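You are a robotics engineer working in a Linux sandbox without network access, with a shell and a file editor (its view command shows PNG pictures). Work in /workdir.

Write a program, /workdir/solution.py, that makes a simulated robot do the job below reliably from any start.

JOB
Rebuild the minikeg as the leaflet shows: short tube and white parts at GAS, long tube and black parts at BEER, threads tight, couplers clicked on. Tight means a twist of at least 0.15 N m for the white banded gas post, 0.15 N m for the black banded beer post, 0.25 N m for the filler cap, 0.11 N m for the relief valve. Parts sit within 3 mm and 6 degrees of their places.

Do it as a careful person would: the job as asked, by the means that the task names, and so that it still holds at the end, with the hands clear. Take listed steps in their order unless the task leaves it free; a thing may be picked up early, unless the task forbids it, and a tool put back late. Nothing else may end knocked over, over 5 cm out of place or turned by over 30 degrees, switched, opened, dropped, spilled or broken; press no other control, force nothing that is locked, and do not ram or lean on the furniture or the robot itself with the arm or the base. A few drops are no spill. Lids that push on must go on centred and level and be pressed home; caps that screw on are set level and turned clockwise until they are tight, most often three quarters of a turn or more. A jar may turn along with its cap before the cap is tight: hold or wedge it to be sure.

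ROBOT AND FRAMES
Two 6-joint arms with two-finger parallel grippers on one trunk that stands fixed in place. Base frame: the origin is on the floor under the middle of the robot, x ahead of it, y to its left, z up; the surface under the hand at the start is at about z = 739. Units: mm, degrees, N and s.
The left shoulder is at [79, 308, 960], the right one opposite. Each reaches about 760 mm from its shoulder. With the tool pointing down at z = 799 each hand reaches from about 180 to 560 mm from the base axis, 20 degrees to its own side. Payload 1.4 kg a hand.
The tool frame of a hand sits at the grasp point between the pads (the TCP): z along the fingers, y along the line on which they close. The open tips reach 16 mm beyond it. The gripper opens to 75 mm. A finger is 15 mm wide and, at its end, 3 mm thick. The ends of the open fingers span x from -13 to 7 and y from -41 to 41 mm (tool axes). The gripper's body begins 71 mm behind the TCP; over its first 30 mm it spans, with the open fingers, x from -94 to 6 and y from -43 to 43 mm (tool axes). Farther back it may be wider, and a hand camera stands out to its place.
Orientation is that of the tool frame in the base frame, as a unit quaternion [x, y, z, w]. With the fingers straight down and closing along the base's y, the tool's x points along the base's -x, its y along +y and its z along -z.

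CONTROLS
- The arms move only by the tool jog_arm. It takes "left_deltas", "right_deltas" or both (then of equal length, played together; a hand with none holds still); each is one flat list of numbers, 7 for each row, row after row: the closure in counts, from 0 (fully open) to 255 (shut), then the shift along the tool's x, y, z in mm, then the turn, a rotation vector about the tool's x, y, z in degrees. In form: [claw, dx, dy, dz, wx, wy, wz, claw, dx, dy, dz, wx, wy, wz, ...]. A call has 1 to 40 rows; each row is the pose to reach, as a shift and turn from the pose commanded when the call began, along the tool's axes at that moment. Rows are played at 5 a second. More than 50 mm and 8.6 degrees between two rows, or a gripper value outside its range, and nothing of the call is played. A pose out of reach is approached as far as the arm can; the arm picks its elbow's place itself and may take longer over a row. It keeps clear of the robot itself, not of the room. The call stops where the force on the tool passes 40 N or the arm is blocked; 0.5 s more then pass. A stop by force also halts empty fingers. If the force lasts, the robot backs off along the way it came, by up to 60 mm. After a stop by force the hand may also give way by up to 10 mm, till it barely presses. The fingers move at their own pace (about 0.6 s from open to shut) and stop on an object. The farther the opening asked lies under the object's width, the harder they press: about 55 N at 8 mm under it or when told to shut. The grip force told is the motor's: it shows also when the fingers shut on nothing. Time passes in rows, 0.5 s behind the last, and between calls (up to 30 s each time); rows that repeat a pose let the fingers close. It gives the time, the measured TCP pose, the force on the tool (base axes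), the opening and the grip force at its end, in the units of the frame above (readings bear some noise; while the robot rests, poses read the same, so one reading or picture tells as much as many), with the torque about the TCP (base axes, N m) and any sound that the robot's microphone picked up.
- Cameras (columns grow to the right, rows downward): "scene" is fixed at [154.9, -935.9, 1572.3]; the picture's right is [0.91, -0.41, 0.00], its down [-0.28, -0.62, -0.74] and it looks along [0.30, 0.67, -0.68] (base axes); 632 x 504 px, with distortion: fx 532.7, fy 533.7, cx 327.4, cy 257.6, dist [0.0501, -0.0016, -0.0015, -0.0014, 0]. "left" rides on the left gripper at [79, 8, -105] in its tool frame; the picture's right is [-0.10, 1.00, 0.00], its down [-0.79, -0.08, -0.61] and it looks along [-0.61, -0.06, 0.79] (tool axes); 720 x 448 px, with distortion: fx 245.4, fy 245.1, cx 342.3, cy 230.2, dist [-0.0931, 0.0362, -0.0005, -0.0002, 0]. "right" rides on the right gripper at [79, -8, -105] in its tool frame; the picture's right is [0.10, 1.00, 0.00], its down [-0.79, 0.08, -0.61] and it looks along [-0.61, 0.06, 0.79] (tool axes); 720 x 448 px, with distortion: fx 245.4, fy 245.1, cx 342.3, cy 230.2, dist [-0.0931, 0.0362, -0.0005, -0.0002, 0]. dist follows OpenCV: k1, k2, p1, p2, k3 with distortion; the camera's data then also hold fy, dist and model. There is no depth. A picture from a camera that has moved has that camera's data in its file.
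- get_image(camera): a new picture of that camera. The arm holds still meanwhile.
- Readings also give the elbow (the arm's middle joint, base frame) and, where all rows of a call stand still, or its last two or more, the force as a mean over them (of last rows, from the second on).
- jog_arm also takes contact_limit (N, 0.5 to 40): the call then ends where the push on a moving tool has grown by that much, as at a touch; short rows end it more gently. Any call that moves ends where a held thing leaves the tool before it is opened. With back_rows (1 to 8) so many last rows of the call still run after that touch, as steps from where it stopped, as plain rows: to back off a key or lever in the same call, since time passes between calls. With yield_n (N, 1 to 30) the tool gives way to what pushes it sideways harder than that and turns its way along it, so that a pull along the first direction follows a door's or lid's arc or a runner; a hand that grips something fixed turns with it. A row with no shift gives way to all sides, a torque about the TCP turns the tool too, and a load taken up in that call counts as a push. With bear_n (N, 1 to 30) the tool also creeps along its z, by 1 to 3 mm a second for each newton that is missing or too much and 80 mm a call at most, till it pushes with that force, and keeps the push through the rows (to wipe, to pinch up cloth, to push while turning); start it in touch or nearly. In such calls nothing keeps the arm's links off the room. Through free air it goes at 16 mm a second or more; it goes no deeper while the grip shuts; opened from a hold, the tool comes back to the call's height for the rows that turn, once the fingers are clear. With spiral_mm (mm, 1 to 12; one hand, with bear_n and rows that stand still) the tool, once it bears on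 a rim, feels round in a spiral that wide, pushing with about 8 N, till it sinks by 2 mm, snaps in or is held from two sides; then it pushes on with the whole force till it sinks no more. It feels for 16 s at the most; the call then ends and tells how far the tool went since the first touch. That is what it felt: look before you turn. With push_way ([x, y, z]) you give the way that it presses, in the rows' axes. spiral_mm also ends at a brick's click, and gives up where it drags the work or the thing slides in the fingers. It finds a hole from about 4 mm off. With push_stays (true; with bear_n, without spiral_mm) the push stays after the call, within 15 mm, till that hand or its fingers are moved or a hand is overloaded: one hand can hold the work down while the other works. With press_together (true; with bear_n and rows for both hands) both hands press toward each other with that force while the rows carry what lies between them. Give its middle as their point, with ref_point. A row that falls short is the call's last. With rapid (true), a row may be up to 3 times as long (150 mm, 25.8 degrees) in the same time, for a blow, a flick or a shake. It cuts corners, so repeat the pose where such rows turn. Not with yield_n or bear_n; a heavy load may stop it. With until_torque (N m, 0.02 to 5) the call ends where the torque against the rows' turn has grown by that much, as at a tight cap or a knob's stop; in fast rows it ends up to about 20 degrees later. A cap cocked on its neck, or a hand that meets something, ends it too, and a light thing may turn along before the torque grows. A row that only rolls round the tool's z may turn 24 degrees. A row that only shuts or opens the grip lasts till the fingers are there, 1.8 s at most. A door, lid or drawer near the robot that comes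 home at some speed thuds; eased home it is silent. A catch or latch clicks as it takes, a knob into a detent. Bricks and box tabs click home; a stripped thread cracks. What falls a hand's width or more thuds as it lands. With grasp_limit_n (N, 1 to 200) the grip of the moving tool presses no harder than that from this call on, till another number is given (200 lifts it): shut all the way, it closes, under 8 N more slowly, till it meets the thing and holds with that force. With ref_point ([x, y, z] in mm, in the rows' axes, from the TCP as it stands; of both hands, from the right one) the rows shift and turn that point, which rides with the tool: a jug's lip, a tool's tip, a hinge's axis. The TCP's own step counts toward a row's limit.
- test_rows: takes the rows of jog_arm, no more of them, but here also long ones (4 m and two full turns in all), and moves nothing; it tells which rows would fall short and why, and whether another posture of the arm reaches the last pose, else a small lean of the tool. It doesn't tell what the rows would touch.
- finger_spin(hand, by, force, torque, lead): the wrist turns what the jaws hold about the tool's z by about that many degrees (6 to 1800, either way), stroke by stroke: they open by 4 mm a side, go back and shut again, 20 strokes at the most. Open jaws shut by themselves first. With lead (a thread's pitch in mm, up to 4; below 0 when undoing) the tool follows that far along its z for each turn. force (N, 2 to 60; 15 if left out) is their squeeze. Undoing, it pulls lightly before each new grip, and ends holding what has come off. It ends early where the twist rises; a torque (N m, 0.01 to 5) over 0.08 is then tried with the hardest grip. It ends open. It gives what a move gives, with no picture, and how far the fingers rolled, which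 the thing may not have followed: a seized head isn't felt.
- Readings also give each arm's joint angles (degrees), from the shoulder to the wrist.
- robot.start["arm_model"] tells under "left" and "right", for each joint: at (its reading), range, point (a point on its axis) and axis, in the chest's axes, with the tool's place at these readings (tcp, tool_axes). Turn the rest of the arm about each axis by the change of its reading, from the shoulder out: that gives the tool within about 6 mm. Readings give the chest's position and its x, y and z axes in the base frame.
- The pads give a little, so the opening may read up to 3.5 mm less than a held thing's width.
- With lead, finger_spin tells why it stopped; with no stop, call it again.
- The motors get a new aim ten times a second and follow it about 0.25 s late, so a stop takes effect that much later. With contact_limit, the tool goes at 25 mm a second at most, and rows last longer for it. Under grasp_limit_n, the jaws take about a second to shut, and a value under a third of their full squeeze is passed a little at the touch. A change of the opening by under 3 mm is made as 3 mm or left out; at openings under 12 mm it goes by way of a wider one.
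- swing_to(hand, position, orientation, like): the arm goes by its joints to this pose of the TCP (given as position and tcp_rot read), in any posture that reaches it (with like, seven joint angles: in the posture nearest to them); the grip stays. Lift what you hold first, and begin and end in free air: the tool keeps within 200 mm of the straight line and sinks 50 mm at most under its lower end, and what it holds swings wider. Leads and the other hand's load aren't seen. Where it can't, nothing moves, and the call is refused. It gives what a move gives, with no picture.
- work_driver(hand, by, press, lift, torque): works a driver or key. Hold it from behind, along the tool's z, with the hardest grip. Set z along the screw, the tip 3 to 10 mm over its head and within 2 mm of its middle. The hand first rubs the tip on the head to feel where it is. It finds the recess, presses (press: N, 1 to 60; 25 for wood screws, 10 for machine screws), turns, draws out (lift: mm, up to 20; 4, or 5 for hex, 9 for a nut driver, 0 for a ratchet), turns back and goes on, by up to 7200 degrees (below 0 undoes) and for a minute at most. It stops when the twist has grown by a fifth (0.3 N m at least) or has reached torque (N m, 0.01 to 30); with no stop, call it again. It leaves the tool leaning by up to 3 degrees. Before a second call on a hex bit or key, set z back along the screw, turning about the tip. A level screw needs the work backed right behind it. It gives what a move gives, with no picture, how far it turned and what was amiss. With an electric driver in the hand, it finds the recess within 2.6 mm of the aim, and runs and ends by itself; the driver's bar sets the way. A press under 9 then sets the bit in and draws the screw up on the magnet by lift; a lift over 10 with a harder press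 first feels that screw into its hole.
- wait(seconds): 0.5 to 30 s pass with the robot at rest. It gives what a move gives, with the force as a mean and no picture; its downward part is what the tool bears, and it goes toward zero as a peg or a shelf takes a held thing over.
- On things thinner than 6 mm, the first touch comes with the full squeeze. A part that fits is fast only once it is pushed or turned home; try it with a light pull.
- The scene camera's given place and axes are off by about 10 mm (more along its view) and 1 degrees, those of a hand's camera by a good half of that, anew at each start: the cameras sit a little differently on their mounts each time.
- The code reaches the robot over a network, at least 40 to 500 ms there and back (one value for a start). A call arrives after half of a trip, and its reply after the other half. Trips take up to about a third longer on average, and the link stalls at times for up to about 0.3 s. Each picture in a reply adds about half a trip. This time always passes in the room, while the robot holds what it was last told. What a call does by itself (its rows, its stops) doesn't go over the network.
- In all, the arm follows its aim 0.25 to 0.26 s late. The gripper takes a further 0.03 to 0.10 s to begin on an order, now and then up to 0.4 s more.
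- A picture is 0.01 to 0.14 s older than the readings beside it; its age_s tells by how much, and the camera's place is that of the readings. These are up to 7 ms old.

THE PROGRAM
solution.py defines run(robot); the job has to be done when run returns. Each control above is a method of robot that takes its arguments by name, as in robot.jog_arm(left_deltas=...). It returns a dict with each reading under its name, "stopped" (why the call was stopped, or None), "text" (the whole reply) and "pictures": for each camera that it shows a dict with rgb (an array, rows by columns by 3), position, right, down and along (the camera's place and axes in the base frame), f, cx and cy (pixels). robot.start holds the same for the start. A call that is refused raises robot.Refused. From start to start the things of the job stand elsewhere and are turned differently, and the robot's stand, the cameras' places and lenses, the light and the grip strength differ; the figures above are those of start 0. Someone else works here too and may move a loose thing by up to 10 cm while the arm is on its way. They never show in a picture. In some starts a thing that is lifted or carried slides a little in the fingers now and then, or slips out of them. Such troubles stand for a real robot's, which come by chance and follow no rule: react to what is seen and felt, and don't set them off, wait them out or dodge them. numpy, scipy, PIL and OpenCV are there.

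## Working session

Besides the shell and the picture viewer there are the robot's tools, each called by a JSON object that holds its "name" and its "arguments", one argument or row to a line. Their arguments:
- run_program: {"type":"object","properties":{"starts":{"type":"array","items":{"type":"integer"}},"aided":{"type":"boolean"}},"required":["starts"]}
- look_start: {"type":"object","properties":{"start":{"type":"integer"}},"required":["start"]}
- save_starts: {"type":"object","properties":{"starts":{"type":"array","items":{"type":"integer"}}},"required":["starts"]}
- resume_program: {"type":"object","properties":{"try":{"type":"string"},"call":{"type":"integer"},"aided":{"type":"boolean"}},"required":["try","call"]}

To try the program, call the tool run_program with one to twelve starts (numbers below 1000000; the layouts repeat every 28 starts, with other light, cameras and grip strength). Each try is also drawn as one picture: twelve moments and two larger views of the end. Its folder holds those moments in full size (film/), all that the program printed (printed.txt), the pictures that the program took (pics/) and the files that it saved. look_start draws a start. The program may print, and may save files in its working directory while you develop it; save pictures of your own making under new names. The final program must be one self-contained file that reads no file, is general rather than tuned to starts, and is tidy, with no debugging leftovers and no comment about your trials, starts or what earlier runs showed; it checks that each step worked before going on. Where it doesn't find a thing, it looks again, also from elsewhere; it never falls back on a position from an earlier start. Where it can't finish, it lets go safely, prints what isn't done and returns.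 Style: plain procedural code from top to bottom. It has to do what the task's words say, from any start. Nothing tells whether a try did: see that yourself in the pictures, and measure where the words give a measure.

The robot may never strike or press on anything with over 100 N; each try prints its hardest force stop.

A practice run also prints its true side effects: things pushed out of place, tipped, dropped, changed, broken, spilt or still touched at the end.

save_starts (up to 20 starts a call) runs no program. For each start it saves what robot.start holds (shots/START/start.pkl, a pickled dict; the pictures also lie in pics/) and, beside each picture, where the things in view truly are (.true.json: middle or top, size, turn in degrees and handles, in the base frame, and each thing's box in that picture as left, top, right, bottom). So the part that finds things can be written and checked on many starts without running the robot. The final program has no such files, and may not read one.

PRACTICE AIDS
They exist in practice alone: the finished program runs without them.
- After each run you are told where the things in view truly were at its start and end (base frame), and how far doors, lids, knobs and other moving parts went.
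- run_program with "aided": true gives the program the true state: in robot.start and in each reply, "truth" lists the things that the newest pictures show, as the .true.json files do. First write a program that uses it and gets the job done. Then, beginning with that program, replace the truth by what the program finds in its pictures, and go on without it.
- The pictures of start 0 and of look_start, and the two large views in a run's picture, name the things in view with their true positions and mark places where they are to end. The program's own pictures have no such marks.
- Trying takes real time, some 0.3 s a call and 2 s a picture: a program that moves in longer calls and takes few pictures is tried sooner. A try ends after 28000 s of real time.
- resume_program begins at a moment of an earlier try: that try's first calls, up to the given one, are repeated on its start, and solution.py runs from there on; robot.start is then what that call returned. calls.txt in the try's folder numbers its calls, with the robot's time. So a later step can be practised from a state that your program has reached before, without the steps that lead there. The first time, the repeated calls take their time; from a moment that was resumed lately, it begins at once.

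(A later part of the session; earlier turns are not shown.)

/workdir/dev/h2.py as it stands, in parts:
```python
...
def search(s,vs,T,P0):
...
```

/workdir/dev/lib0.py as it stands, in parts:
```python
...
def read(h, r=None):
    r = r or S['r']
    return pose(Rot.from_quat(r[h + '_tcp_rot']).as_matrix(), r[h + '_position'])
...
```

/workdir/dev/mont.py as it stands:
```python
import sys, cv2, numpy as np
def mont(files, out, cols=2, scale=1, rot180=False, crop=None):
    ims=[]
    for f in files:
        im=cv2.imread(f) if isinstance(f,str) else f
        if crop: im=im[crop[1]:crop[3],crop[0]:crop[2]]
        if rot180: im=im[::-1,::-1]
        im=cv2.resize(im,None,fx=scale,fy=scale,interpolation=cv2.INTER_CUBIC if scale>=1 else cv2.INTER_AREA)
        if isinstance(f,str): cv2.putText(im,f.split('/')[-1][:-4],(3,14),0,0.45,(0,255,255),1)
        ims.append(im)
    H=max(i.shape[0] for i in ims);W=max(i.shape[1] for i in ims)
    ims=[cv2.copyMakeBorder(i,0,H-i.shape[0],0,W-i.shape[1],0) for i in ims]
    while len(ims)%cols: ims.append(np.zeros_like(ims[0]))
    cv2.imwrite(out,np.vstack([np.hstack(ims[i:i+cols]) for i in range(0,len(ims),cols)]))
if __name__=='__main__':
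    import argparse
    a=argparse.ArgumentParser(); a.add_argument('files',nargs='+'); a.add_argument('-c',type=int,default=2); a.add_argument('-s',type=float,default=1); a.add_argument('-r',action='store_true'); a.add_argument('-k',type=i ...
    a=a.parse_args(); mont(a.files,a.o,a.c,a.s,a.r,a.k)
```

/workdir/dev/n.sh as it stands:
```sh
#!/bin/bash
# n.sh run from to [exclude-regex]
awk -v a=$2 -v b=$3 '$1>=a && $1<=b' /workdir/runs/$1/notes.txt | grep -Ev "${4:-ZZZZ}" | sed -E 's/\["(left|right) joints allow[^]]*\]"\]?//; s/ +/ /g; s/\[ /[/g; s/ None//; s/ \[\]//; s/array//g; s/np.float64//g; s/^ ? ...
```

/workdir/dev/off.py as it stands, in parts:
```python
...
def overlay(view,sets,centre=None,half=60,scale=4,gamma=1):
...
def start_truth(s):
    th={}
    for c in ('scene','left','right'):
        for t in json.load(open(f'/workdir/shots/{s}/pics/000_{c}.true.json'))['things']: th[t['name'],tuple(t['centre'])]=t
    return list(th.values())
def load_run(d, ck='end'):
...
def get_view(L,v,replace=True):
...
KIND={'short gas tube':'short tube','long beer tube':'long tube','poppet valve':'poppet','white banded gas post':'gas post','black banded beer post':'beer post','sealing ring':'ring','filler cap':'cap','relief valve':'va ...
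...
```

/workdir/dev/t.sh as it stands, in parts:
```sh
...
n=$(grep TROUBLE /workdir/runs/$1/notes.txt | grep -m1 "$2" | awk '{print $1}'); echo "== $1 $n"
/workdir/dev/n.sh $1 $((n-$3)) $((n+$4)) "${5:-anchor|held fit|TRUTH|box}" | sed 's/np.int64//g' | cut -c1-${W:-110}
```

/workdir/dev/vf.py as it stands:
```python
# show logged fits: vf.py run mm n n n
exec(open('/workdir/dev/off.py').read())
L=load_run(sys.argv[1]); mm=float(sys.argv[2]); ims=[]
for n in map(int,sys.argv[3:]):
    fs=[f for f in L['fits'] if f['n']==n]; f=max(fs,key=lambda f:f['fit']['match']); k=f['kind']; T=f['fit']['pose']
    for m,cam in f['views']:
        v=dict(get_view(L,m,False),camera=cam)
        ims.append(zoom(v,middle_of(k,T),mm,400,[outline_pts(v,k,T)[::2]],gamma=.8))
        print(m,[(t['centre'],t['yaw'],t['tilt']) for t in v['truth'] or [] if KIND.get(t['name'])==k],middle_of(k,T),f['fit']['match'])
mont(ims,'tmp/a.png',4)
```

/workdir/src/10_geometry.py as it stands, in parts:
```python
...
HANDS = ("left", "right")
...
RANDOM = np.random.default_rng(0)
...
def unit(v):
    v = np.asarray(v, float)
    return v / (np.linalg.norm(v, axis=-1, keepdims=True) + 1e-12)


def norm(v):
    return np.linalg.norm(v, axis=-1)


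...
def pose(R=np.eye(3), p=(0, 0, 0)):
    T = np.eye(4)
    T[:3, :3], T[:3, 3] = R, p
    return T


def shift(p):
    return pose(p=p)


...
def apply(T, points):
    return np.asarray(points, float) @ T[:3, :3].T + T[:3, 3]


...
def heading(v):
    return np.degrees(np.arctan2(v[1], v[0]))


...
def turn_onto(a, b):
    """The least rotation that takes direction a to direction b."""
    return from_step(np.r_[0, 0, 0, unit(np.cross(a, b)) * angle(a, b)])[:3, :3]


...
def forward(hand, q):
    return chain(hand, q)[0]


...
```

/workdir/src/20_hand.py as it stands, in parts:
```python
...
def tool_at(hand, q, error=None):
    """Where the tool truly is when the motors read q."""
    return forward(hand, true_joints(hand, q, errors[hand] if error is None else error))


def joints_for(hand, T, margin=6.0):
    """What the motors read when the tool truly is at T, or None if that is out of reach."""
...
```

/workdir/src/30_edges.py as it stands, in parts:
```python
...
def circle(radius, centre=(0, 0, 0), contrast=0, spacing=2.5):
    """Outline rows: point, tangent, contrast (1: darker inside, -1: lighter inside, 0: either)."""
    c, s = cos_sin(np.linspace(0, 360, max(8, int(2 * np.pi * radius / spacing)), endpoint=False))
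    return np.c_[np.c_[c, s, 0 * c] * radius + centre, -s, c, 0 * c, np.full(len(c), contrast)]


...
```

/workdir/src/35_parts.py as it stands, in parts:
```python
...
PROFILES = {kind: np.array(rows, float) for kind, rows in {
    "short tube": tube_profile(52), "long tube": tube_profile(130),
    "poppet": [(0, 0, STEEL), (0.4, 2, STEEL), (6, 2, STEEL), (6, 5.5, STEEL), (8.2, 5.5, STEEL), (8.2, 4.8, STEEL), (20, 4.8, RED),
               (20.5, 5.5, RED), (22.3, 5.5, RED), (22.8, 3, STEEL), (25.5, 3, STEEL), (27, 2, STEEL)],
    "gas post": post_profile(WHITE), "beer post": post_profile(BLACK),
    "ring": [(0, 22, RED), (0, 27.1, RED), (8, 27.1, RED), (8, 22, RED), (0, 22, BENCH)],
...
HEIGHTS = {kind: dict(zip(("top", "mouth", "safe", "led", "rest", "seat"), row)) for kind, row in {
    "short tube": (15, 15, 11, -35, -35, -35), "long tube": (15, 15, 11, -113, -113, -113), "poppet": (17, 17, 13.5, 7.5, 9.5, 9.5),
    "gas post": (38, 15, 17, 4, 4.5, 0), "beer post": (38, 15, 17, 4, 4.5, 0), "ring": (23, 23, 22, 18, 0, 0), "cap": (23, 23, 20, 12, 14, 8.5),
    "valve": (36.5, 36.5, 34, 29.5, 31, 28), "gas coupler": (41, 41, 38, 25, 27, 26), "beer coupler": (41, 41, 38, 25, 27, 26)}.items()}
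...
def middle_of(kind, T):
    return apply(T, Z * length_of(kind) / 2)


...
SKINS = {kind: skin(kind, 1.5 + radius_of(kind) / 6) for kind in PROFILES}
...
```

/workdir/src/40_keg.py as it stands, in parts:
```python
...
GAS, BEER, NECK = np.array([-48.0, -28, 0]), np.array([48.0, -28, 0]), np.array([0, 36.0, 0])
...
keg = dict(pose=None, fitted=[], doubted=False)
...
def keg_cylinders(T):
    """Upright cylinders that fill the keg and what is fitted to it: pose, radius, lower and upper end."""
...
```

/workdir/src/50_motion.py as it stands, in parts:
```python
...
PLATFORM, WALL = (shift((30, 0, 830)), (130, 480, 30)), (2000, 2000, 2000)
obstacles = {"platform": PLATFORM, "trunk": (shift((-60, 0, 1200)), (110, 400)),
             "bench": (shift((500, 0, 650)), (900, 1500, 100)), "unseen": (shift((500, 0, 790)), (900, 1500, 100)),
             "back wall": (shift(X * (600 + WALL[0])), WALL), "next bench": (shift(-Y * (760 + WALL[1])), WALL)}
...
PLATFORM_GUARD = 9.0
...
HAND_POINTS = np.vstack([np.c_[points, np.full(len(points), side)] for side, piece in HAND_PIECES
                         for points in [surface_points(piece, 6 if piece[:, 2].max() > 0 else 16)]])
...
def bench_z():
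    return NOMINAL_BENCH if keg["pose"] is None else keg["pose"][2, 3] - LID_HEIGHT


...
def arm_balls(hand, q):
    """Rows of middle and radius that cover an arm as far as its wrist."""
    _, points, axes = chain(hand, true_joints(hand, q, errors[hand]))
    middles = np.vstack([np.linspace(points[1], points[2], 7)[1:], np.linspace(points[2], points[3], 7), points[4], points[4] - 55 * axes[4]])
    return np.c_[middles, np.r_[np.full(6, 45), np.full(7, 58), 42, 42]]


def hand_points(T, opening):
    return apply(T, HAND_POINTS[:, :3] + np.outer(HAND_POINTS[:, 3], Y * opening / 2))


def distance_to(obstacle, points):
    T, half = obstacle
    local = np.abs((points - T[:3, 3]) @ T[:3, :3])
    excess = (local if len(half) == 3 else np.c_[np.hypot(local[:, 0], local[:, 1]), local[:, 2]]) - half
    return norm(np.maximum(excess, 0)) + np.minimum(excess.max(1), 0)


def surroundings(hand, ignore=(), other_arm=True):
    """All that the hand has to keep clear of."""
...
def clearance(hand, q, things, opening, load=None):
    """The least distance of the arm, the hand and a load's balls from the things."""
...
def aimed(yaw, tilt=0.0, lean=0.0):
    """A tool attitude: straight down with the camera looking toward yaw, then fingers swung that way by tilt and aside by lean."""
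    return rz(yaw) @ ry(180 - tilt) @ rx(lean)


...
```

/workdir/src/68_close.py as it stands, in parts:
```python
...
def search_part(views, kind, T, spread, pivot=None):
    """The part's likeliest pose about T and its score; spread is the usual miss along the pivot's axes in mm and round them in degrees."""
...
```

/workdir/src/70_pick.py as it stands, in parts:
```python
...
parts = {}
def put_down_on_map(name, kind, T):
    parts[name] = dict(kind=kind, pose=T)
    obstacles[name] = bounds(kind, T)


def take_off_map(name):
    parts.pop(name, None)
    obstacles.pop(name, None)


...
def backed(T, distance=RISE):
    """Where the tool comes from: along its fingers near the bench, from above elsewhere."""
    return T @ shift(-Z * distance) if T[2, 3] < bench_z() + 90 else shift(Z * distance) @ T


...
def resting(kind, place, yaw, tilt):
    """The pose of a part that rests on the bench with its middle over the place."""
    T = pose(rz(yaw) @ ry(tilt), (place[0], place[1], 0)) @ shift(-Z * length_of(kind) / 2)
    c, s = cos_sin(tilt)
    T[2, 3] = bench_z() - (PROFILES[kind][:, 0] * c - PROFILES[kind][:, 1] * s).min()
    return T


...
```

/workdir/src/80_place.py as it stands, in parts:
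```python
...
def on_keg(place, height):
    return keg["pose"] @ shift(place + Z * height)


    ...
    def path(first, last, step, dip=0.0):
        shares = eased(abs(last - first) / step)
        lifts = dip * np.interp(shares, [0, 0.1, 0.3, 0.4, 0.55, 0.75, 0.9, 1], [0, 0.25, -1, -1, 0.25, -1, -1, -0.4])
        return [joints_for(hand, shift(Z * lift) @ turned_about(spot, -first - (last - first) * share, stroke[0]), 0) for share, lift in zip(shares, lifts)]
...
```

View /workdir/tmp/a.png

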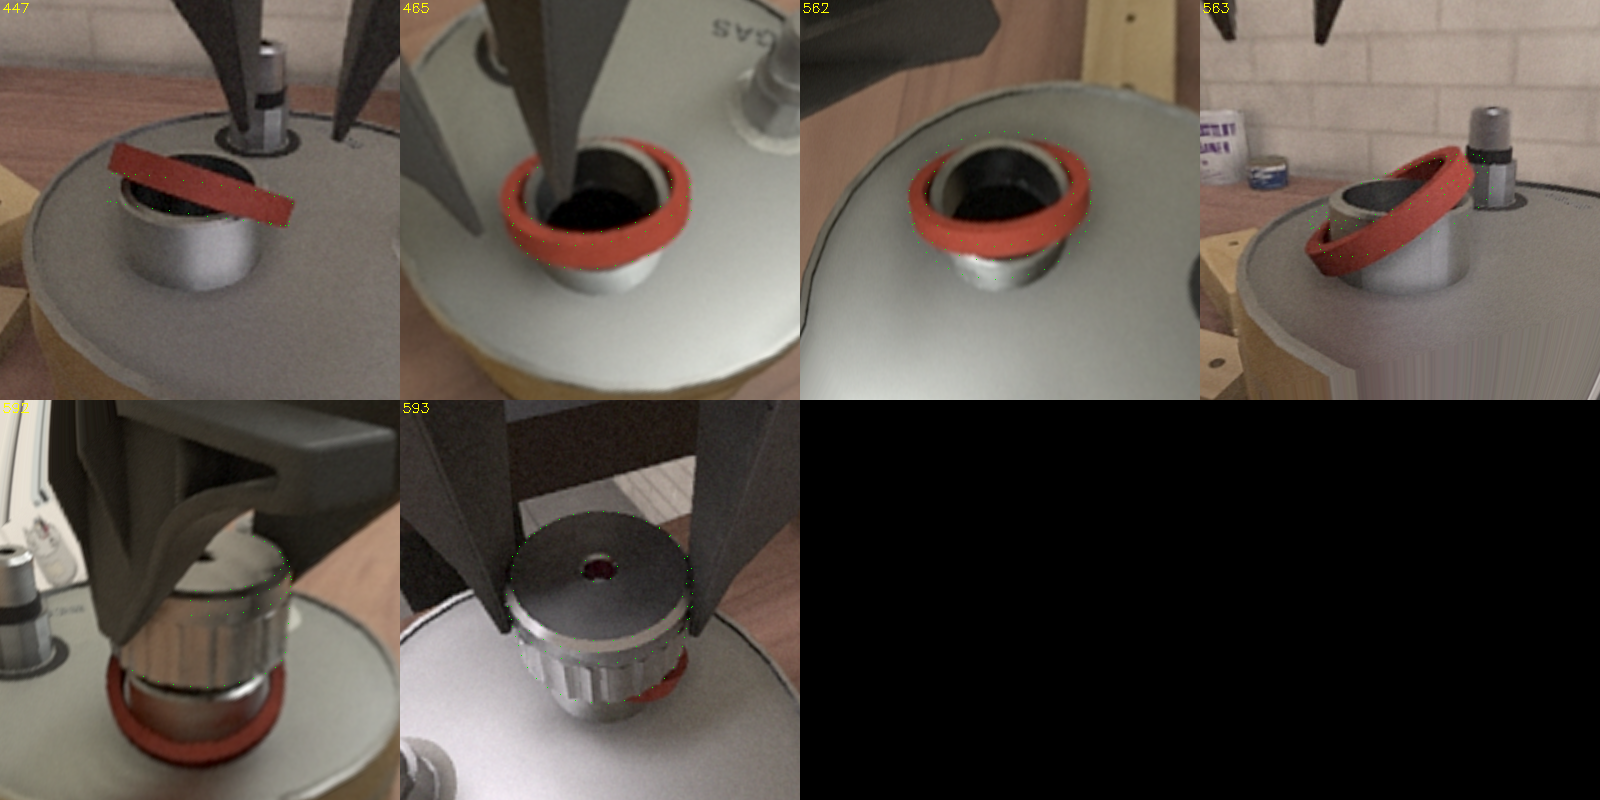

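```bash
cd /workdir && cat > tmp/fp.py <<'E'
exec(open('/workdir/dev/off.py').read())
import collections
out=collections.defaultdict(list)
for d in sorted(glob.glob('/workdir/runs/055_*'))[:7]:
    if '220' in d: continue
    notes=open(d+'/notes.txt').read().split('\n')
    for prev,kind,place in [('gas poppet','gas post',GAS),('ring','cap',NECK),('cap','valve',NECK),('gas post','gas coupler',GAS),('beer post','beer coupler',BEER),('long tube','poppet',BEER),('short tube','long tube',BEER),('long tube','long tube',BEER),('short tube','short tube',GAS)]:
        L=load_run(d,prev); n=[int(l.split()[0]) for l in notes if l.endswith('CHECKPOINT '+prev)][0]
        fitted=list(keg['fitted'])
        f=[f for f in L['fits'] if f['n']<=n][-1]
        vs=[dict(get_view(L,m,False),camera=c) for m,c in f['views']]
        keg['fitted']=fitted
        vs=[dict(v,cylinders=keg_cylinders(keg['pose'])) for v in vs]
        H=HEIGHTS[kind]
        a=search_part(vs,kind,on_keg(place,H['rest']),[0.6,0.6,1.5,2,2,0])[1]
        b=max(search_part(vs,kind,on_keg(place,H['rest']+3),[1.5,1.5,2,12,12,0],on_keg(place,H['mouth']))[1] for _ in range(2)) if 'tube' not in kind else 0
        out[prev,kind].append('%.0f/%.0f'%(a,b))
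for k,v in out.items(): print(k,*v)
E
timeout 560 python3 tmp/fp.py; sed -n '/^def keg_cylinders/,/^$/p' src/40_keg.py; grep -n "^KEG_RADIUS\|^GAS\|STUB_HEIGHT.*=" src/40_keg.py
```

```text
('gas poppet', 'gas post') -62/-38 -70/-62 -65/-15 -69/-32 -69/-18 -74/-21
('ring', 'cap') -69/-49 -60/-47 -25/7 -29/-31 -60/-66 -67/-38
('cap', 'valve') -18/-8 -17/-22 -15/6 -30/-12 -26/-16 -18/-9
('gas post', 'gas coupler') -28/-25 -51/-23 -25/-22 -37/-34 -42/-25 -50/-24
('beer post', 'beer coupler') -29/-23 -41/-25 -27/-23 -33/-11 -25/-21 -34/-5
('long tube', 'poppet') -37/-5 -31/-13 -50/-20 -14/-3 -21/-11 -32/-4
('short tube', 'long tube') 7/0 18/0 3/0 -0/0 8/0 4/0
('long tube', 'long tube') 3/0 11/0 7/0 11/0 6/0 7/0
('short tube', 'short tube') 10/0 2/0 7/0 5/0 8/0 4/0
def keg_cylinders(T):
    """Upright cylinders that fill the keg and what is fitted to it: pose, radius, lower and upper end."""
    cylinders = []
    for place, radius, top in ((GAS, 8.6, STUB_HEIGHT), (BEER, 8.6, STUB_HEIGHT), (NECK, 22.0, NECK_HEIGHT)):
        steps = [(r, height + z) for kind, height in fitted_at(place) for z, r, _ in PROFILES[kind]]
        reached = 0
        for radius, top in sorted(steps + [(radius, top - 2.5)], reverse=True):
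            if top > reached + 3:
                cylinders.append((T @ shift(place), radius, 0, top))
                reached = top
    return cylinders + [(T, KEG_RADIUS, -LID_HEIGHT, -1)]

5:GAS, BEER, NECK = np.array([-48.0, -28, 0]), np.array([48.0, -28, 0]), np.array([0, 36.0, 0])
6:KEG_RADIUS, LID_HEIGHT, STUB_HEIGHT, NECK_HEIGHT = 85.0, 129.0, 15.0, 23.0
```

```bash
cd /workdir && for r in 057_start206 057_start228; do echo == $r; a=$(grep -m1 "CHECKPOINT gas post" runs/$r/notes.txt | awk '{print $1}'); dev/n.sh $r $a 999 "anchor|held fit|box|LID|TRUTH" | sed 's/np.int64//g' | cut -c1-130 | uniq | head -36; done
```

```text
== 057_start206
438 inspect gas post 53/-0.3 52/-0.1
438 versus gas post end [-48.59 -27.68 -0.3 ] tilt 2/0 err [-0.64 -0.06 -0.81]
438 CHECKPOINT gas post
438 PLAN beer post (None, (0), inf) (None, (0), inf)
441 pick fit cap 86.51 [2.02 -2.88 -0.38 0. -0.01 -0. ]
444 pick fit cap 87.18 [1.06 0.26 0.4 -0.01 -0.25 -0. ]
448 pick miss 0.80
449 at grasp [-0.44 -0.33 -0.49 0.22 0.06 -0.32] width 53.30
456 PLAN beer post (None, (0), inf) (None, (0), inf)
456 DRAG [(-8.7), (-5.5), (-5.7), (-6.3), -inf, -inf, -inf, -inf] right [153.78 -142.99 772.38]
456 TROUBLE no way to take the beer post
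507 survey 16 [[309. 113. 757.]
508 survey 16 [[309. 113. 757.]
508 PLAN beer post (None, (0), inf) (None, (0), inf)
511 pick fit cap 73.95 [0.21 -1.09 0. -0.22 -0.01 -0. ]
514 pick fit cap 86.62 [0.69 -0.77 0.18 -0.12 -0.32 0. ]
517 pick miss 1.01
518 at grasp [0.8 0.16 -0.51 0.5 0.5 -0.22] width 53.30
524 PLAN beer post (None, (0), inf) (None, (0), inf)
524 DRAG [(-21.1), (-17.1), (-17.0), (-17.3), (-17.7), (-18.1), (-18.4), (-18.8)] right [157.7 -141.18 772.37]
524 TROUBLE no way to take the beer post
574 survey 16 [[150. -136. 760.]]
574 survey 16 [[150. -135. 760.]]
574 PLAN beer post (None, (0), inf) (None, (0), inf)
574 DRAG [(-4.4), (-1.4), (-1.4), -inf, -inf, -inf, -inf, -inf] right [156.11 -143.91 772.37]
574 TROUBLE no way to take the beer post
622 survey 15 ['beer post'] [[452. -318. 799.]
644 survey 25 ['beer post'] [[448. -326. 799.]
702 survey 52 [[154. -133. 760.]]
702 PLAN beer post (None, (0), inf) (None, (0), inf)
702 DRAG [(-0.3), (0.8), (0.5), (0.0), (-0.5), -inf, -inf, -inf] right [158.06 -142.49 772.36]
705 drag [-1.82 -3.24 0.85] [1.0, 0.6, -0.2]
707 drag [1.11 0.21 2.87] [-0.9, -1.6, 1.2]
709 drag [0.88 1.51 -0.24] [-3.3, -1.2, 0.8]
711 drag [2.14 2.45 1.24] [-1.7, -0.3, -0.9]
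712 TROUBLE no way to take the beer post
== 057_start228
295 inspect gas post 76/-0.2 76/-0.1
295 versus gas post end [-47.71 -27.6 -0.17] tilt 1/0 err [-0.04 0.39 -0.67]
295 CHECKPOINT gas post
295 PLAN beer post (None, (0), inf) ('left', ([62., -13., 4., 3., 6., -8.]), (6.1))
298 pick fit beer post 6.00 [-12.76 7.39 -3.7 -0. 2.94 18.14]
299 TROUBLE the part doesn't lie as it seemed to
302 PLAN beer post (None, (0), inf) (None, (0), inf)
305 pick fit ring 221.25 [0.47 1.31 0.23 -0.26 0.33 0. ]
308 pick fit ring 214.09 [-0.27 0.22 -0.14 -0.09 0.55 0. ]
312 pick miss 0.88
313 at grasp [-0.64 0.38 -0.56 -0.84 0.07 0.22] width 5.50
319 PLAN beer post (None, (0), inf) (None, (0), inf)
323 pick fit valve 135.57 [5.28 -8.13 -0.85 0. 0.26 4.6 ]
326 pick fit valve 138.17 [0.68 0.45 -0.48 0. 0.29 1.87]
328 pick miss 0.57
329 at grasp [-0.72 -0.29 -0.28 0.4 -0.04 -0.21] width 19.60
335 PLAN beer post (None, (0), inf) (None, (0), inf)
335 DRAG [(-8.2), (-4.2), (-4.2), (-4.6), (-5.1), (-5.5), (-5.9), (-6.3)] right [163.38 20.1 762.61]
335 TROUBLE no way to take the beer post
383 survey 15 [[182. 77. 750.]]
384 survey 15 [[182. 78. 750.]]
384 PLAN beer post (None, (0), inf) (None, (0), inf)
384 DRAG [(-26.5), (-25.5), (-25.9), (-26.3), (-26.6), (-27.0), (-27.4), (-27.7)] right [192.46 80. 762.35]
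384 TROUBLE no way to take the beer post
433 survey 16 ['beer post'] [[204. 80. 747.]
452 survey 24 ['beer post'] [[204. 80. 747.]
503 survey 48 [[201. 80. 750.]]
503 PLAN beer post (None, (0), inf) (None, (0), inf)
503 DRAG [-inf, (-22.8), (-23.4), (-24.0), (-24.6), (-25.2), (-25.8), (-26.5)] right [190.81 77.13 762.36]
503 TROUBLE no way to take the beer post
553 survey 16 [[203. 82. 750.]]
554 survey 16 [[203. 82. 750.]]
554 PLAN beer post (None, (0), inf) (None, (0), inf)
554 DRAG [(-26.0), (-23.3), (-24.0), (-24.7), (-25.4), (-26.1), (-26.8), (-27.5)] left [193.07 79.32 762.36]
554 TROUBLE no way to take the beer post
603 survey 16 []
```

```bash
cd /workdir && python3 - <<'E'
exec(open('/workdir/dev/off.py').read())
for r in ('057_start228','057_start206'):
    L=load_run(r,'gas post'); last=None; print(r, 'map',middle_of('beer post',parts['beer post']['pose']),heading(parts['beer post']['pose'][:3,2]).round(),'keg',keg['pose'][:3,3])
    for c in L['calls']:
        for t in c['r'].get('truth') or []:
            if 'beer post' in t['name'] and (last is None or norm(np.array(t['centre'])-last)>1.9): last=np.array(t['centre']); print(c['n'],t['centre'],t['yaw'],t['tilt'],c['kw'])
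E
python3 dev/vf.py 057_start228 70 298; cp tmp/a.png tmp/b.png; python3 - <<'E'
import cv2,glob,numpy as np
a=cv2.imread('/workdir/tmp/b.png')[:400,:400]
ims=[a]+[cv2.resize(cv2.imread(sorted(glob.glob('/workdir/runs/057_start%d/pics/*scene.png'%s))[0]),(502,400)) for s in (228,206)]
cv2.imwrite('/workdir/tmp/a.png',np.hstack(ims))
E
```

```text
057_start228 map [185.25   8.9  749.84] -19.0 keg [318.59  78.11 865.94]
1 [187.0, 10.0, 743.0] -20.0 90 {'camera': 'left'}
297 [203.0, 81.0, 743.0] -75.0 100 {'left_deltas': 18, 'rapid': True}
057_start206 map [ 150.63 -132.97  759.86] 107.0 keg [ 414.76 -148.57  875.96]
1 [153.0, -130.0, 755.0] 115.0 90 {'camera': 'left'}
839 [162.0, -126.0, 755.0] 25.0 90 {'right_deltas': 11}
298 [([203.0, 81.0, 743.0], -75.0, 100)] [175.63  20.07 746.14] 5.997430351584531
```

View /workdir/tmp/a.png

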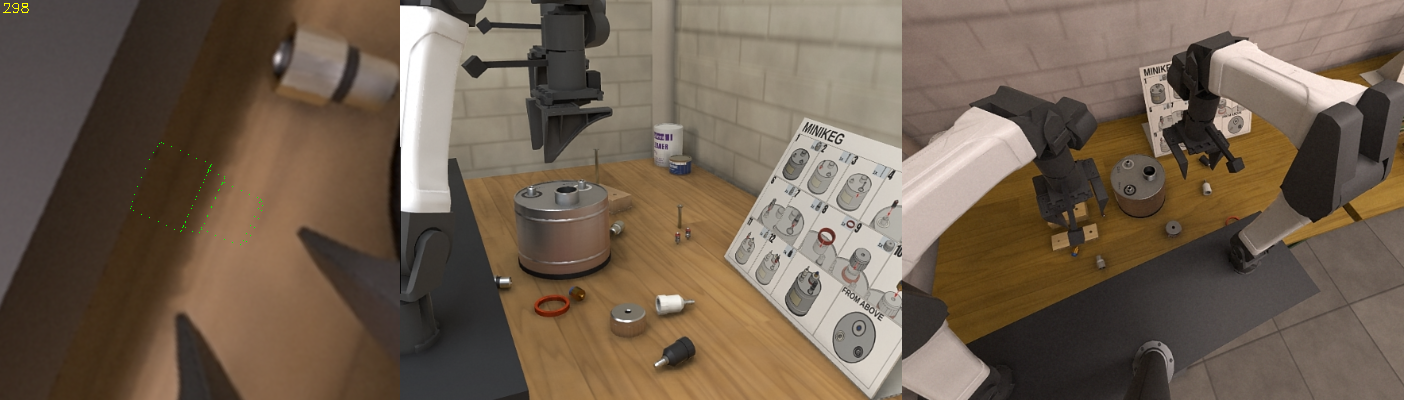

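```bash
cd /workdir && sed -n 1,45p src/20_hand.py | cut -c1-190; cat > tmp/d206.py <<'E'
exec(open('/workdir/dev/off.py').read())
L=load_run('057_start206','gas post'); name='beer post'; take_off_map('cap')
sk = apply(parts[name]["pose"], SKINS[name][:, :3]); top = sk[sk[:, 2] > sk[:, 2].max() - 1].mean(0); print(top,bench_z())
for hand in HANDS:
    things=surroundings(hand,(name,),False); res=[]
    for _ in range(6000):
        a=RANDOM.uniform(-1, 1, 3) * [180, 80, 80]; R=aimed(*a)
        T = pose(R, top - R @ (-3, 0, 16)); T[2, 3] += top[2] - hand_points(T, 0)[HAND_POINTS[:, 2] > 10, 2].min()
        q=joints_for(hand,T,4)
        if q is not None: res.append((clearance(hand,q,things,0),a,q,T))
    res.sort(key=lambda r:-r[0]); print(hand,len(res))
    for c,a,q,T in res[:4]:
        poses = [backed(T), shift(X * 30 - Z * 4) @ T, shift(X * 45 + Z * 15) @ T]; qs=[joints_for(hand,P,4) for P in poses]
        print('%.1f'%c,a.round(),q.round(),T[:3,2],[None if x is None else round(clearance(hand,x,things,0)) for x in qs], (forward(hand,q)-T)[:3,3].round())
E
python3 tmp/d206.py
```

```text
# ---------------------------------------------------------------- the hands and where they truly are

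CAMERA_MOUNT = {"left": from_step([78.93, 7.53, -103.81, -28.44, -31.41, 91.75]),
                "right": from_step([78.15, -6.80, -104.14, -30.55, -27.73, 81.10])}
# Sections through a finger in tool axes: z, front x, back x, thickness.
FINGER = np.array([[16.3, 4.3, -10.8, 3.4], [6.3, 4.7, -19.8, 4.9], [-3.7, 5.1, -26.5, 6.2], [-13.7, 5.6, -32.9, 7.9],
                   [-23.7, 6.0, -39.3, 11.8], [-33.7, 6.4, -45.9, 15.4], [-43.7, 6.8, -53.2, 19.2], [-53.7, 7.2, -70.0, 22.6]])
# An arm's errors, six numbers each: joint offsets, joint sag per N m, the step of its foot, the step of its camera.
ERROR_MEAN = np.array([[0, 0.3, -0.5, 0.5, 0, 0], [0, 0.04, 0.1, 0.3, 0.3, 0], [-1, 0, 1, 0, 0, 0], [0] * 6])
ERROR_SPREAD = np.array([[0.7, 0.7, 0.7, 3, 2, 2.6], [0.001, 0.015, 0.05, 0.2, 0.2, 0.001], [1.5, 1.5, 1.5, 0.35, 0.35, 0.01],
                         [3.5, 3.5, 7.5, 0.45, 0.45, 0.45]])
# The readings are trimmed to be about right in the usual posture, but by no more than so many degrees at any joint.
USUAL_POSTURE, MOST_TRIM = np.array([0, 20, 100, 60, 0, 0.0]), 7.8
errors = {hand: ERROR_MEAN.copy() for hand in HANDS}


def bent(hand, q, error):
    return q + error[0] + error[1] * gravity_torque(hand, q)


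@functools.lru_cache(64)
def trim(hand, *numbers):
    """The step by which the readings of an arm with these errors are trimmed."""
    error = np.reshape(numbers, (4, 6))
    miss = (forward(hand, USUAL_POSTURE) - forward(hand, bent(hand, USUAL_POSTURE, error)))[:3, 3]
    return shift(ARM_BASE[hand] + miss) @ from_step(error[2]) @ shift(-ARM_BASE[hand])


def trimmed(hand, q, step):
    change = wrap(solve(hand, step @ forward(hand, q)) - q)
    return q + change * MOST_TRIM / max(MOST_TRIM, np.abs(change).max())


def true_joints(hand, q, error):
    return trimmed(hand, bent(hand, q, error), trim(hand, *error.flat))


def tool_at(hand, q, error=None):
    """Where the tool truly is when the motors read q."""
    return forward(hand, true_joints(hand, q, errors[hand] if error is None else error))


def joints_for(hand, T, margin=6.0):
    """What the motors read when the tool truly is at T, or None if that is out of reach."""
[ 153.78 -142.99  772.38] 746.9584442865378
left 1667
-21.7 [-47.   9.  73.] [-54.  57. 103. -15.  74. -24.] [-0.67 -0.69 -0.28] [None, -48, None] [-1.  4.  6.]
-25.7 [-50.  38.  75.] [-55.  55. 114. -41.  75. -13.] [-0.64 -0.74 -0.21] [None, None, None] [-3.  5.  5.]
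-28.9 [-59.  27.  64.] [-56.  52. 100.   3.  69.   4.] [-0.67 -0.63 -0.39] [-18, -37, -41] [-2.  1.  7.]
-29.1 [-54.  16.  67.] [-56.  54.  98.   4.  70.  -6.] [-0.68 -0.63 -0.38] [-32, -49, -45] [-1.  1.  7.]
right 2261
-5.5 [ 84. -29. -50.] [ 44.  58.  98.  78. -23. -39.] [-0.79 -0.24 -0.57] [None, -9, None] [ 1.  1. -1.]
-5.5 [ 86. -31. -49.] [ 46.  59.  96.  80. -21. -38.] [-0.78 -0.29 -0.56] [None, None, None] [ 1.  1. -1.]
-6.4 [ 89. -34. -49.] [ 48.  61.  94.  82. -19. -37.] [-0.76 -0.36 -0.55] [None, None, None] [ 1.  1. -1.]
-6.5 [ 84. -26. -53.] [ 43.  59.  98.  79. -25. -43.] [-0.82 -0.18 -0.54] [None, -19, None] [ 1.  1. -1.]
```

```bash
cd /workdir && sed -n '/^HAND_PIECES/,/^$/p;/^def finger_piece/,/^$/p' src/20_hand.py | cut -c1-200; grep -n "HAND_PIECES =" -B6 src/*.py | cut -c1-200; cat > tmp/why.py <<'E'
def why(hand,q,opening,ignore=()):
    T=tool_at(hand,q); arm=arm_balls(hand,q); out={}
    th={k:v for k,v in obstacles.items() if k not in ignore}
    for i,(K,r,lo,hi) in enumerate(keg_cylinders(keg['pose'])): th['keg%d'%i]=(K@shift(Z*((lo+hi)/2+3*(hi>0))),(r,(hi-lo)/2))
    for k,o in th.items():
        d=distance_to(o,hand_points(T,opening)); out['hand-'+k+str(HAND_POINTS[d.argmin(),:3].round())]=d.min()
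        d=distance_to(o,arm[3:,:3])-arm[3:,3]; out['arm%d-'%(d.argmin()+3)+k]=d.min()
    d=distance_to(PLATFORM,hand_points(forward(hand,q),opening)); out['guard'+str(HAND_POINTS[d.argmin(),:3].round())]=d.min()-PLATFORM_GUARD
    return ' | '.join('%s %.0f'%(' '.join(k.split()),v) for k,v in sorted(out.items(),key=lambda e:e[1])[:3])
E
sed -i 's#^L=load_run#exec(open("/workdir/tmp/why.py").read())\nL=load_run#; s#^        print(.%.1f.*#        print("%.1f"%c,q.round(),why(hand,q,0,(name,)))#' tmp/d206.py; python3 tmp/d206.py; python3 - <<'E'
exec(open('/workdir/dev/off.py').read())
ims=[]
for r in ('057_start228','057_start206','057_start225'):
    L=load_run(r,'survey'); v=get_view(L,[v for v in L['views'] if v['name']=='scene'][0])
    e=v['camera'][:3,3]; sets=[]
    for h in HANDS:
        for b in arm_balls(h,v['q'][h])[[8,10,12,13,14]]:
            R=turn_onto(Z,unit(e-b[:3])); sets.append(circle(b[3],spacing=4)[:,:3]@R.T+b[:3])
    ims.append(overlay(v,[np.vstack(sets)],scale=1))
mont(ims,'tmp/a.png',3)
E
```

```text
def finger_piece(first, last, side):
    return np.vstack([corners((front, back), (0, side * thick), [z]) for z, front, back, thick in FINGER[first:last + 1]])

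HAND_PIECES = [(side, piece) for side in (-1, 1) for piece in
               (finger_piece(0, 3, side), finger_piece(3, 7, side), corners((-94, 8), (0, side * 27), (-71, -53)))]
HAND_PIECES += [(0, corners((-94, 8), (-43, 43), (-101, -60))), (0, corners((-74, -14), (-30, 30), (-200, -101))),
                (0, corners((-14, 76), (-11, 11), (-128, -114))), (0, apply(pose(ry(-38), (87.5, 0, -118)), corners((-11, 11), (-19, 19), (-12, 12))))]
HAND_PLANES = [(side, np.unique(ConvexHull(piece).equations.round(5), axis=0)) for side, piece in HAND_PIECES]

src/20_hand.py-62-
src/20_hand.py-63-def finger_piece(first, last, side):
src/20_hand.py-64-    return np.vstack([corners((front, back), (0, side * thick), [z]) for z, front, back, thick in FINGER[first:last + 1]])
src/20_hand.py-65-
src/20_hand.py-66-
src/20_hand.py-67-# Convex pieces of a hand: the side of the finger that they ride on (0: none), and their corners.
src/20_hand.py:68:HAND_PIECES = [(side, piece) for side in (-1, 1) for piece in
[ 153.78 -142.99  772.38] 746.9584442865378
left 1667
-21.7 [-54.  57. 103. -15.  74. -24.] arm14-keg8 -22 | guard[ 6. -8. -14.] -3 | arm14-keg3 4
-25.7 [-55.  55. 114. -41.  75. -13.] hand-bench[ 104. 19. -121.] -19 | guard[-20. -5. 6.] -6 | hand-platform[-20. -5. 6.] 7
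-28.9 [-56.  52. 100.   3.  69.   4.] arm14-keg8 -18 | guard[-13. -5. 7.] -7 | arm14-keg3 5
-29.1 [-56.  54.  98.   4.  70.  -6.] arm14-keg8 -29 | guard[-6. -6. 0.] -5 | arm14-keg3 -2
right 2261
-5.5 [ 44.  58.  98.  78. -23. -39.] guard[ 5. 6. -5.] -1 | hand-bench[-94. -43. -60.] 2 | hand-keg8[ -14. -30. -200.] 4
-5.5 [ 46.  59.  96.  80. -21. -38.] guard[ 5. 6. -5.] -1 | hand-bench[-94. -43. -60.] -1 | hand-platform[ 5. 6. -5.] 6
-6.4 [ 48.  61.  94.  82. -19. -37.] hand-bench[-94. -43. -60.] -4 | guard[ 5. 6. -5.] -2 | hand-platform[ 5. 6. -5.] 6
-6.5 [ 43.  59.  98.  79. -25. -43.] hand-keg8[ -14. -30. -200.] -7 | arm12-keg8 -4 | guard[ 5. 6. -5.] -0
```

View /workdir/tmp/a.png

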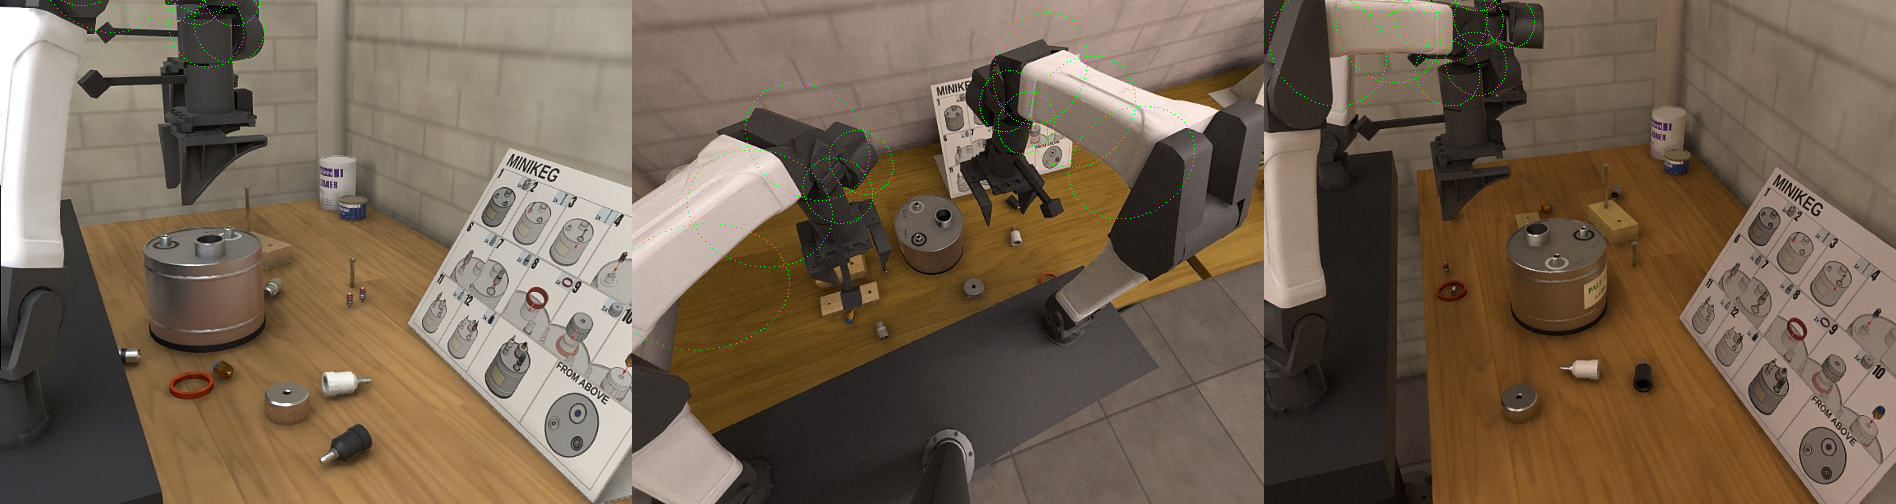

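```bash
cd /workdir && cat > tmp/d228.py <<'E'
exec(open('/workdir/dev/off.py').read())
exec(open("/workdir/tmp/why.py").read())
for run,ck in (('057_start228','end'),('057_start206','gas post')):
  L=load_run(run,ck); name='beer post'; take_off_map('cap')
  if '228' in run: put_down_on_map(name,name,resting(name,(202,80),-75,90))
  P=parts[name]['pose']; print(run,bench_z())
  for hand in HANDS:
    things=surroundings(hand,(name,),False)
    def f(a):
        R=aimed(*a[:3]); h=np.clip(a[3]/4+20,2,39); top=apply(P,Z*h)+Z*np.interp(h,*PROFILES[name][:,:2].T)
        T = pose(R, top - R @ (-3, 0, 16)); T[2, 3] += top[2] - hand_points(T, 0)[HAND_POINTS[:, 2] > 10, 2].min()
        q=joints_for(hand,T,4)
        return (-999 if q is None else clearance(hand,q,things,0),a,q,T,h)
    res=[f(RANDOM.uniform(-1, 1, 4) * [180, 80, 80,80]) for _ in range(2500)]
    for w in np.geomspace(15,1,15):
        res=sorted(res,key=lambda r:-r[0])[:12]; res+=[f(r[1]+RANDOM.normal(0,w,4)) for r in res*6]
    res.sort(key=lambda r:-r[0])
    for c,a,q,T,h in res[:1]: print(hand,"%.1f"%c,q.round(),'h',round(h),T[:3,2],T[:3,1],why(hand,q,0,(name,)))
E
python3 tmp/d228.py
```

```text
057_start228 736.944095997145
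left 1.5 [-14.  37. 150.  -2.  52. -68.] h 2 [-0.26 -0.74 -0.62] [-0.84  0.49 -0.23] hand-keg8[ 8. -43. -60.] 1 | hand-bench[-94. 27. -53.] 2 | guard[ 8. 43. -60.] 2
right 3.3 [ 49.  41. 145. -45. -32. 110.] h 39 [-0.04  0.76 -0.65] [0.74 0.46 0.49] hand-keg8[-35. 43. -60.] 3 | hand-bench[-94. -43. -60.] 3 | guard[ 8. -43. -60.] 3
057_start206 746.9584442865378
left 0.6 [-54.  61. 110. -49.  75. -41.] h 3 [-0.63 -0.76 -0.18] [ 0.32 -0.05 -0.95] guard[ 6. -8. -14.] 1 | hand-bench[ 8. 43. -60.] 1 | arm14-keg8 2
right 4.5 [ 45.  60.  95.  83. -23. -59.] h 2 [-0.83 -0.27 -0.49] [-0.55  0.17  0.82] guard[-5. 7. -5.] 5 | hand-keg8[ -14. -30. -200.] 5 | hand-bench[-94. -43. -60.] 7
```

```bash
cd /workdir && cat dev/p2.py; python3 - <<'E'
exec(open('/workdir/dev/off.py').read())
import collections
S=sorted(int(os.path.basename(d)) for d in glob.glob('/workdir/shots/*') if os.path.exists(d+'/pics/000_scene.true.json'))
print(len(S)); by=collections.defaultdict(list)
for s in S:
    th=start_truth(s); k=[t for t in th if t['name']=='minikeg']
    ps=[t for t in th if t['name'] in KIND]
    near=['%s(%d,%d)'%(KIND[t['name']],*t['centre'][:2]) for t in ps if t['centre'][0]<195]
    by[s%28].append('%d:k%s%s%s'%(s,'%d,%d'%tuple(k[0]['centre'][:2]) if k else '?',' miss%d'%(11-len(ps)) if len(ps)<11 else '',' '+' '.join(near) if near else ''))
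for m in sorted(by): print(m,' | '.join(by[m]))
E
```

```text
exec(open('/workdir/dev/off.py').read())
base=dict(obstacles)
GOAL={'short tube':(GAS,15),'long tube':(BEER,15),'poppet':(GAS,17),'poppet2':(BEER,17),'gas post':(GAS,15),'beer post':(BEER,15),'ring':(NECK,23),'cap':(NECK,23),'valve':(NECK,36),'gas coupler':(GAS,41),'beer coupler':(BEER,41)}
FIT={'gas post':('gas post',GAS,0),'beer post':('beer post',BEER,0),'poppet':('poppet',GAS,10.5),'poppet2':('poppet',BEER,10.5),'cap':('cap',NECK,8.5),'valve':('valve',NECK,28.5),'gas coupler':('gas coupler',GAS,21)}
def setup(s):
    th=start_truth(s); k=[t for t in th if t['name']=='minikeg'][0]
    st=pickle.load(open(f'shots/{s}/start.pkl','rb')); take_readings(st)
    keg['pose']=pose(rz(k['yaw']),np.array(k['centre'])+[0,0,53]); keg['fitted']=[]
    obstacles.clear(); obstacles.update(base); parts.clear(); del obstacles['unseen'],obstacles['back wall']; room['corner']=shift((130,590,bench_z()))
    obstacles['bench']=(shift((500,0,bench_z()-100)),(900,1500,100))
    for t in th:
        if t['name'] in KIND: k=KIND[t['name']]; put_down_on_map(k+('2' if k in parts else ''),k,truth_pose(t,np.eye(4)))
        elif t['name']!='minikeg': obstacles[t['name']]=(pose(rz(t['yaw']),t['centre']),np.array(t['size'])/2)
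if __name__=='__main__':
  for s in eval(sys.argv[1]):
    setup(s); out=[]; t=time.time()
    for name,(place,mouth) in GOAL.items():
        if name not in parts: continue
        o=''
        try:
          for k in range(3):
            plan=plan_move(name,parts[name]['pose'],on_keg(place,mouth))
            if plan['cost']<12: break
            plan=plan_detour(name,on_keg(place,mouth)); o+='D%s%.0f'%(plan['hand'][0],plan['style'][0]); o+='[%.0f]'%clearance(plan['hand'],joints_for(plan['hand'],plan['tool']),surroundings(plan['hand'],('bench',name),False),plan['opening']); put_down_on_map(name,parts[name]['kind'],plan['goal'])
          o+='%s%s/%.0f'%(plan['hand'][0],plan['style'][0],plan['cost'])
        except KeyError: o+='FAIL'
        out.append(o); del obstacles[name]
        if name in FIT: keg['fitted'].append(FIT[name])
    print(s,'%.0fs'%(time.time()-t),' '.join(out),flush=True)
114
0 0:k308,-129 | 28:k308,-129 | 112:k308,-129 | 140:k308,-129 | 168:k308,-129
1 1:k434,-54 | 29:k434,-54 | 113:k434,-54 | 141:k434,-54 | 169:k434,-54
2 2:k464,-161 miss1 | 114:k464,-161 | 142:k464,-161 miss1 | 170:k464,-161
3 3:k359,-60 gas post(194,382) | 115:k359,-60 gas post(194,382) | 143:k359,-60 gas post(194,382) | 171:k359,-60 gas post(194,382)
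4 4:k319,79 beer post(187,10) | 116:k319,79 beer post(187,10) | 144:k319,79 miss1 beer post(187,10) | 172:k319,79 beer post(187,10)
5 5:k380,2 | 117:k380,2 | 145:k380,2 | 173:k380,2
6 6:k344,-79 | 118:k344,-79 | 146:k344,-79 | 174:k344,-79
7 7:k315,-117 poppet(180,-55) | 119:k315,-117 poppet(180,-55) | 147:k315,-117 poppet(180,-55) | 175:k315,-117 poppet(180,-55)
8 8:k388,-68 | 120:k388,-68 | 148:k388,-68 | 176:k388,-68
9 9:k388,-60 | 121:k388,-60 | 149:k388,-60 | 177:k388,-60
10 10:k414,-147 poppet(159,-70) ring(184,-393) beer post(153,-130) | 38:k414,-147 poppet(159,-70) ring(184,-393) beer post(153,-130) | 66:k530,-9 | 122:k530,-9 | 150:k530,-9 | 178:k414,-147 poppet(159,-70) ring(184,-393) beer post(153,-130)
11 11:k412,-186 | 123:k412,-186 | 151:k412,-186 | 179:k412,-186
12 12:k397,-38 | 124:k397,-38 | 152:k397,-38
13 13:k477,-109 miss1 | 125:k477,-109 miss1 | 153:k477,-109
14 14:k409,25 | 126:k409,25 | 154:k409,25
15 15:k468,-76 | 127:k468,-76 | 155:k468,-76
16 16:k422,-173 | 100:k422,-173 | 128:k422,-173 | 156:k422,-173
17 17:k465,16 | 101:k465,16 | 129:k465,16 | 157:k465,16
18 18:k380,-159 | 102:k380,-159 | 130:k380,-159 | 158:k380,-159
19 19:k245,-102 miss1 | 47:k341,-3 | 75:k245,-102 miss1 | 103:k391,47 | 131:k391,47 | 159:k245,-102 poppet(192,203)
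20 20:k329,-132 | 104:k329,-132 | 132:k329,-132 | 160:k329,-132
21 21:k476,-34 | 105:k476,-34 | 133:k476,-34 | 161:k476,-34
22 22:k400,15 miss1 | 106:k400,16 | 134:k400,15 miss1 | 162:k400,15
23 23:k486,-141 | 107:k486,-141 | 135:k486,-141 | 163:k486,-141
24 24:k380,20 | 108:k380,20 | 136:k380,20 | 164:k380,20
25 25:k411,-130 | 109:k411,-130 | 137:k411,-130 | 165:k411,-130
26 26:k395,-100 | 110:k395,-100 miss1 | 138:k395,-100 | 166:k395,-100
27 27:k449,-28 miss1 | 111:k449,-28 | 139:k449,-28 | 167:k449,-28 miss1
```

```bash
cd /workdir && python3 - <<'E'
import glob,re
import numpy as np
o=[];n=0
for f in sorted(glob.glob('/workdir/runs/0[45]*_start*/notes.txt')):
    if f<'/workdir/runs/044': continue
    L=open(f).read().split('\n')
    for i,l in enumerate(L):
        m=re.search(r'pick fit (.*?) (-?[\d.]+) \[(.*)\]',l)
        if m:
            n+=1; s=float(m.group(2)); v=np.array(m.group(3).split(),float)
            if s<28: o.append((s,'%s %s %.0f d%.0f %s'%(f.split('/')[3].replace('_start','/'),m.group(1),s,np.linalg.norm(v[:2]),'T' if any('TROUBLE' in x for x in L[i:i+5]) else '')))
print(n,'; '.join(x[1] for x in sorted(o)))
E
sed -n '/^def survey/,/^$/p' src/65_find.py; sed -n '/^def fitted_at/,/^$/p' src/40_keg.py
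```

```text
1244 057/225 gas post -38 d5 T; 055/217 cap -35 d6 T; 052/209 gas post -34 d1 T; 052/211 gas post -29 d11 T; 052/216 valve -19 d1 T; 048/23 gas coupler -2 d1 T; 057/228 beer post 6 d15 T; 055/224 beer poppet 8 d1 ; 055/224 beer poppet 8 d1 ; 048/23 gas coupler 11 d13 T; 055/223 beer post 11 d2 ; 055/224 beer poppet 13 d7 T; 049/207 short tube 14 d0 ; 051/208 cap 16 d0 ; 055/224 short tube 16 d1 ; 049/207 short tube 16 d1 ; 057/226 short tube 17 d1 ; 055/224 beer poppet 18 d1 T; 047/66 gas post 19 d1 ; 052/209 short tube 19 d2 ; 055/223 beer post 19 d3 ; 052/209 short tube 19 d1 ; 055/224 short tube 22 d2 ; 047/66 gas post 23 d1 ; 047/66 gas post 23 d2 ; 049/208 short tube 23 d0 ; 047/66 gas post 25 d14 T; 052/211 short tube 26 d3 ; 049/208 short tube 26 d0 ; 047/66 gas post 27 d3 ; 052/209 beer poppet 27 d5 ; 055/221 short tube 27 d3 ; 049/204 short tube 27 d0 ; 049/204 gas post 28 d0 ; 057/229 long tube 28 d0 
def survey(names, views):
    """Looks over the bench till these parts are on the map, or three rounds haven't shown them."""
    obstacles["unseen"] = (shift((500, 0, bench_z() + 45)), (900, 1500, 100))
    for attempt in range(3):
        for name in list(parts):
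            take_off_map(name)
        for hand in HANDS if attempt != 1 else ():
            park(OTHER[hand])
            views = views + sweep(hand, views if attempt == 0 else [])
        judged = [bench_view(view) for view in views]
        find_furniture(judged)
        spots = find_parts(judged, names)
        note("survey", len(views), [name for name in names if name not in parts], np.round(spots))
        if attempt == 2 or len(parts) == len(names) and (attempt or not spots):
            break
        views = views + [view for spot in spots for view in look_closely(spot)]
    del obstacles["unseen"]
def fitted_at(place):
    return [(kind, height) for kind, spot, height in keg["fitted"] if np.array_equal(spot, place)]
```

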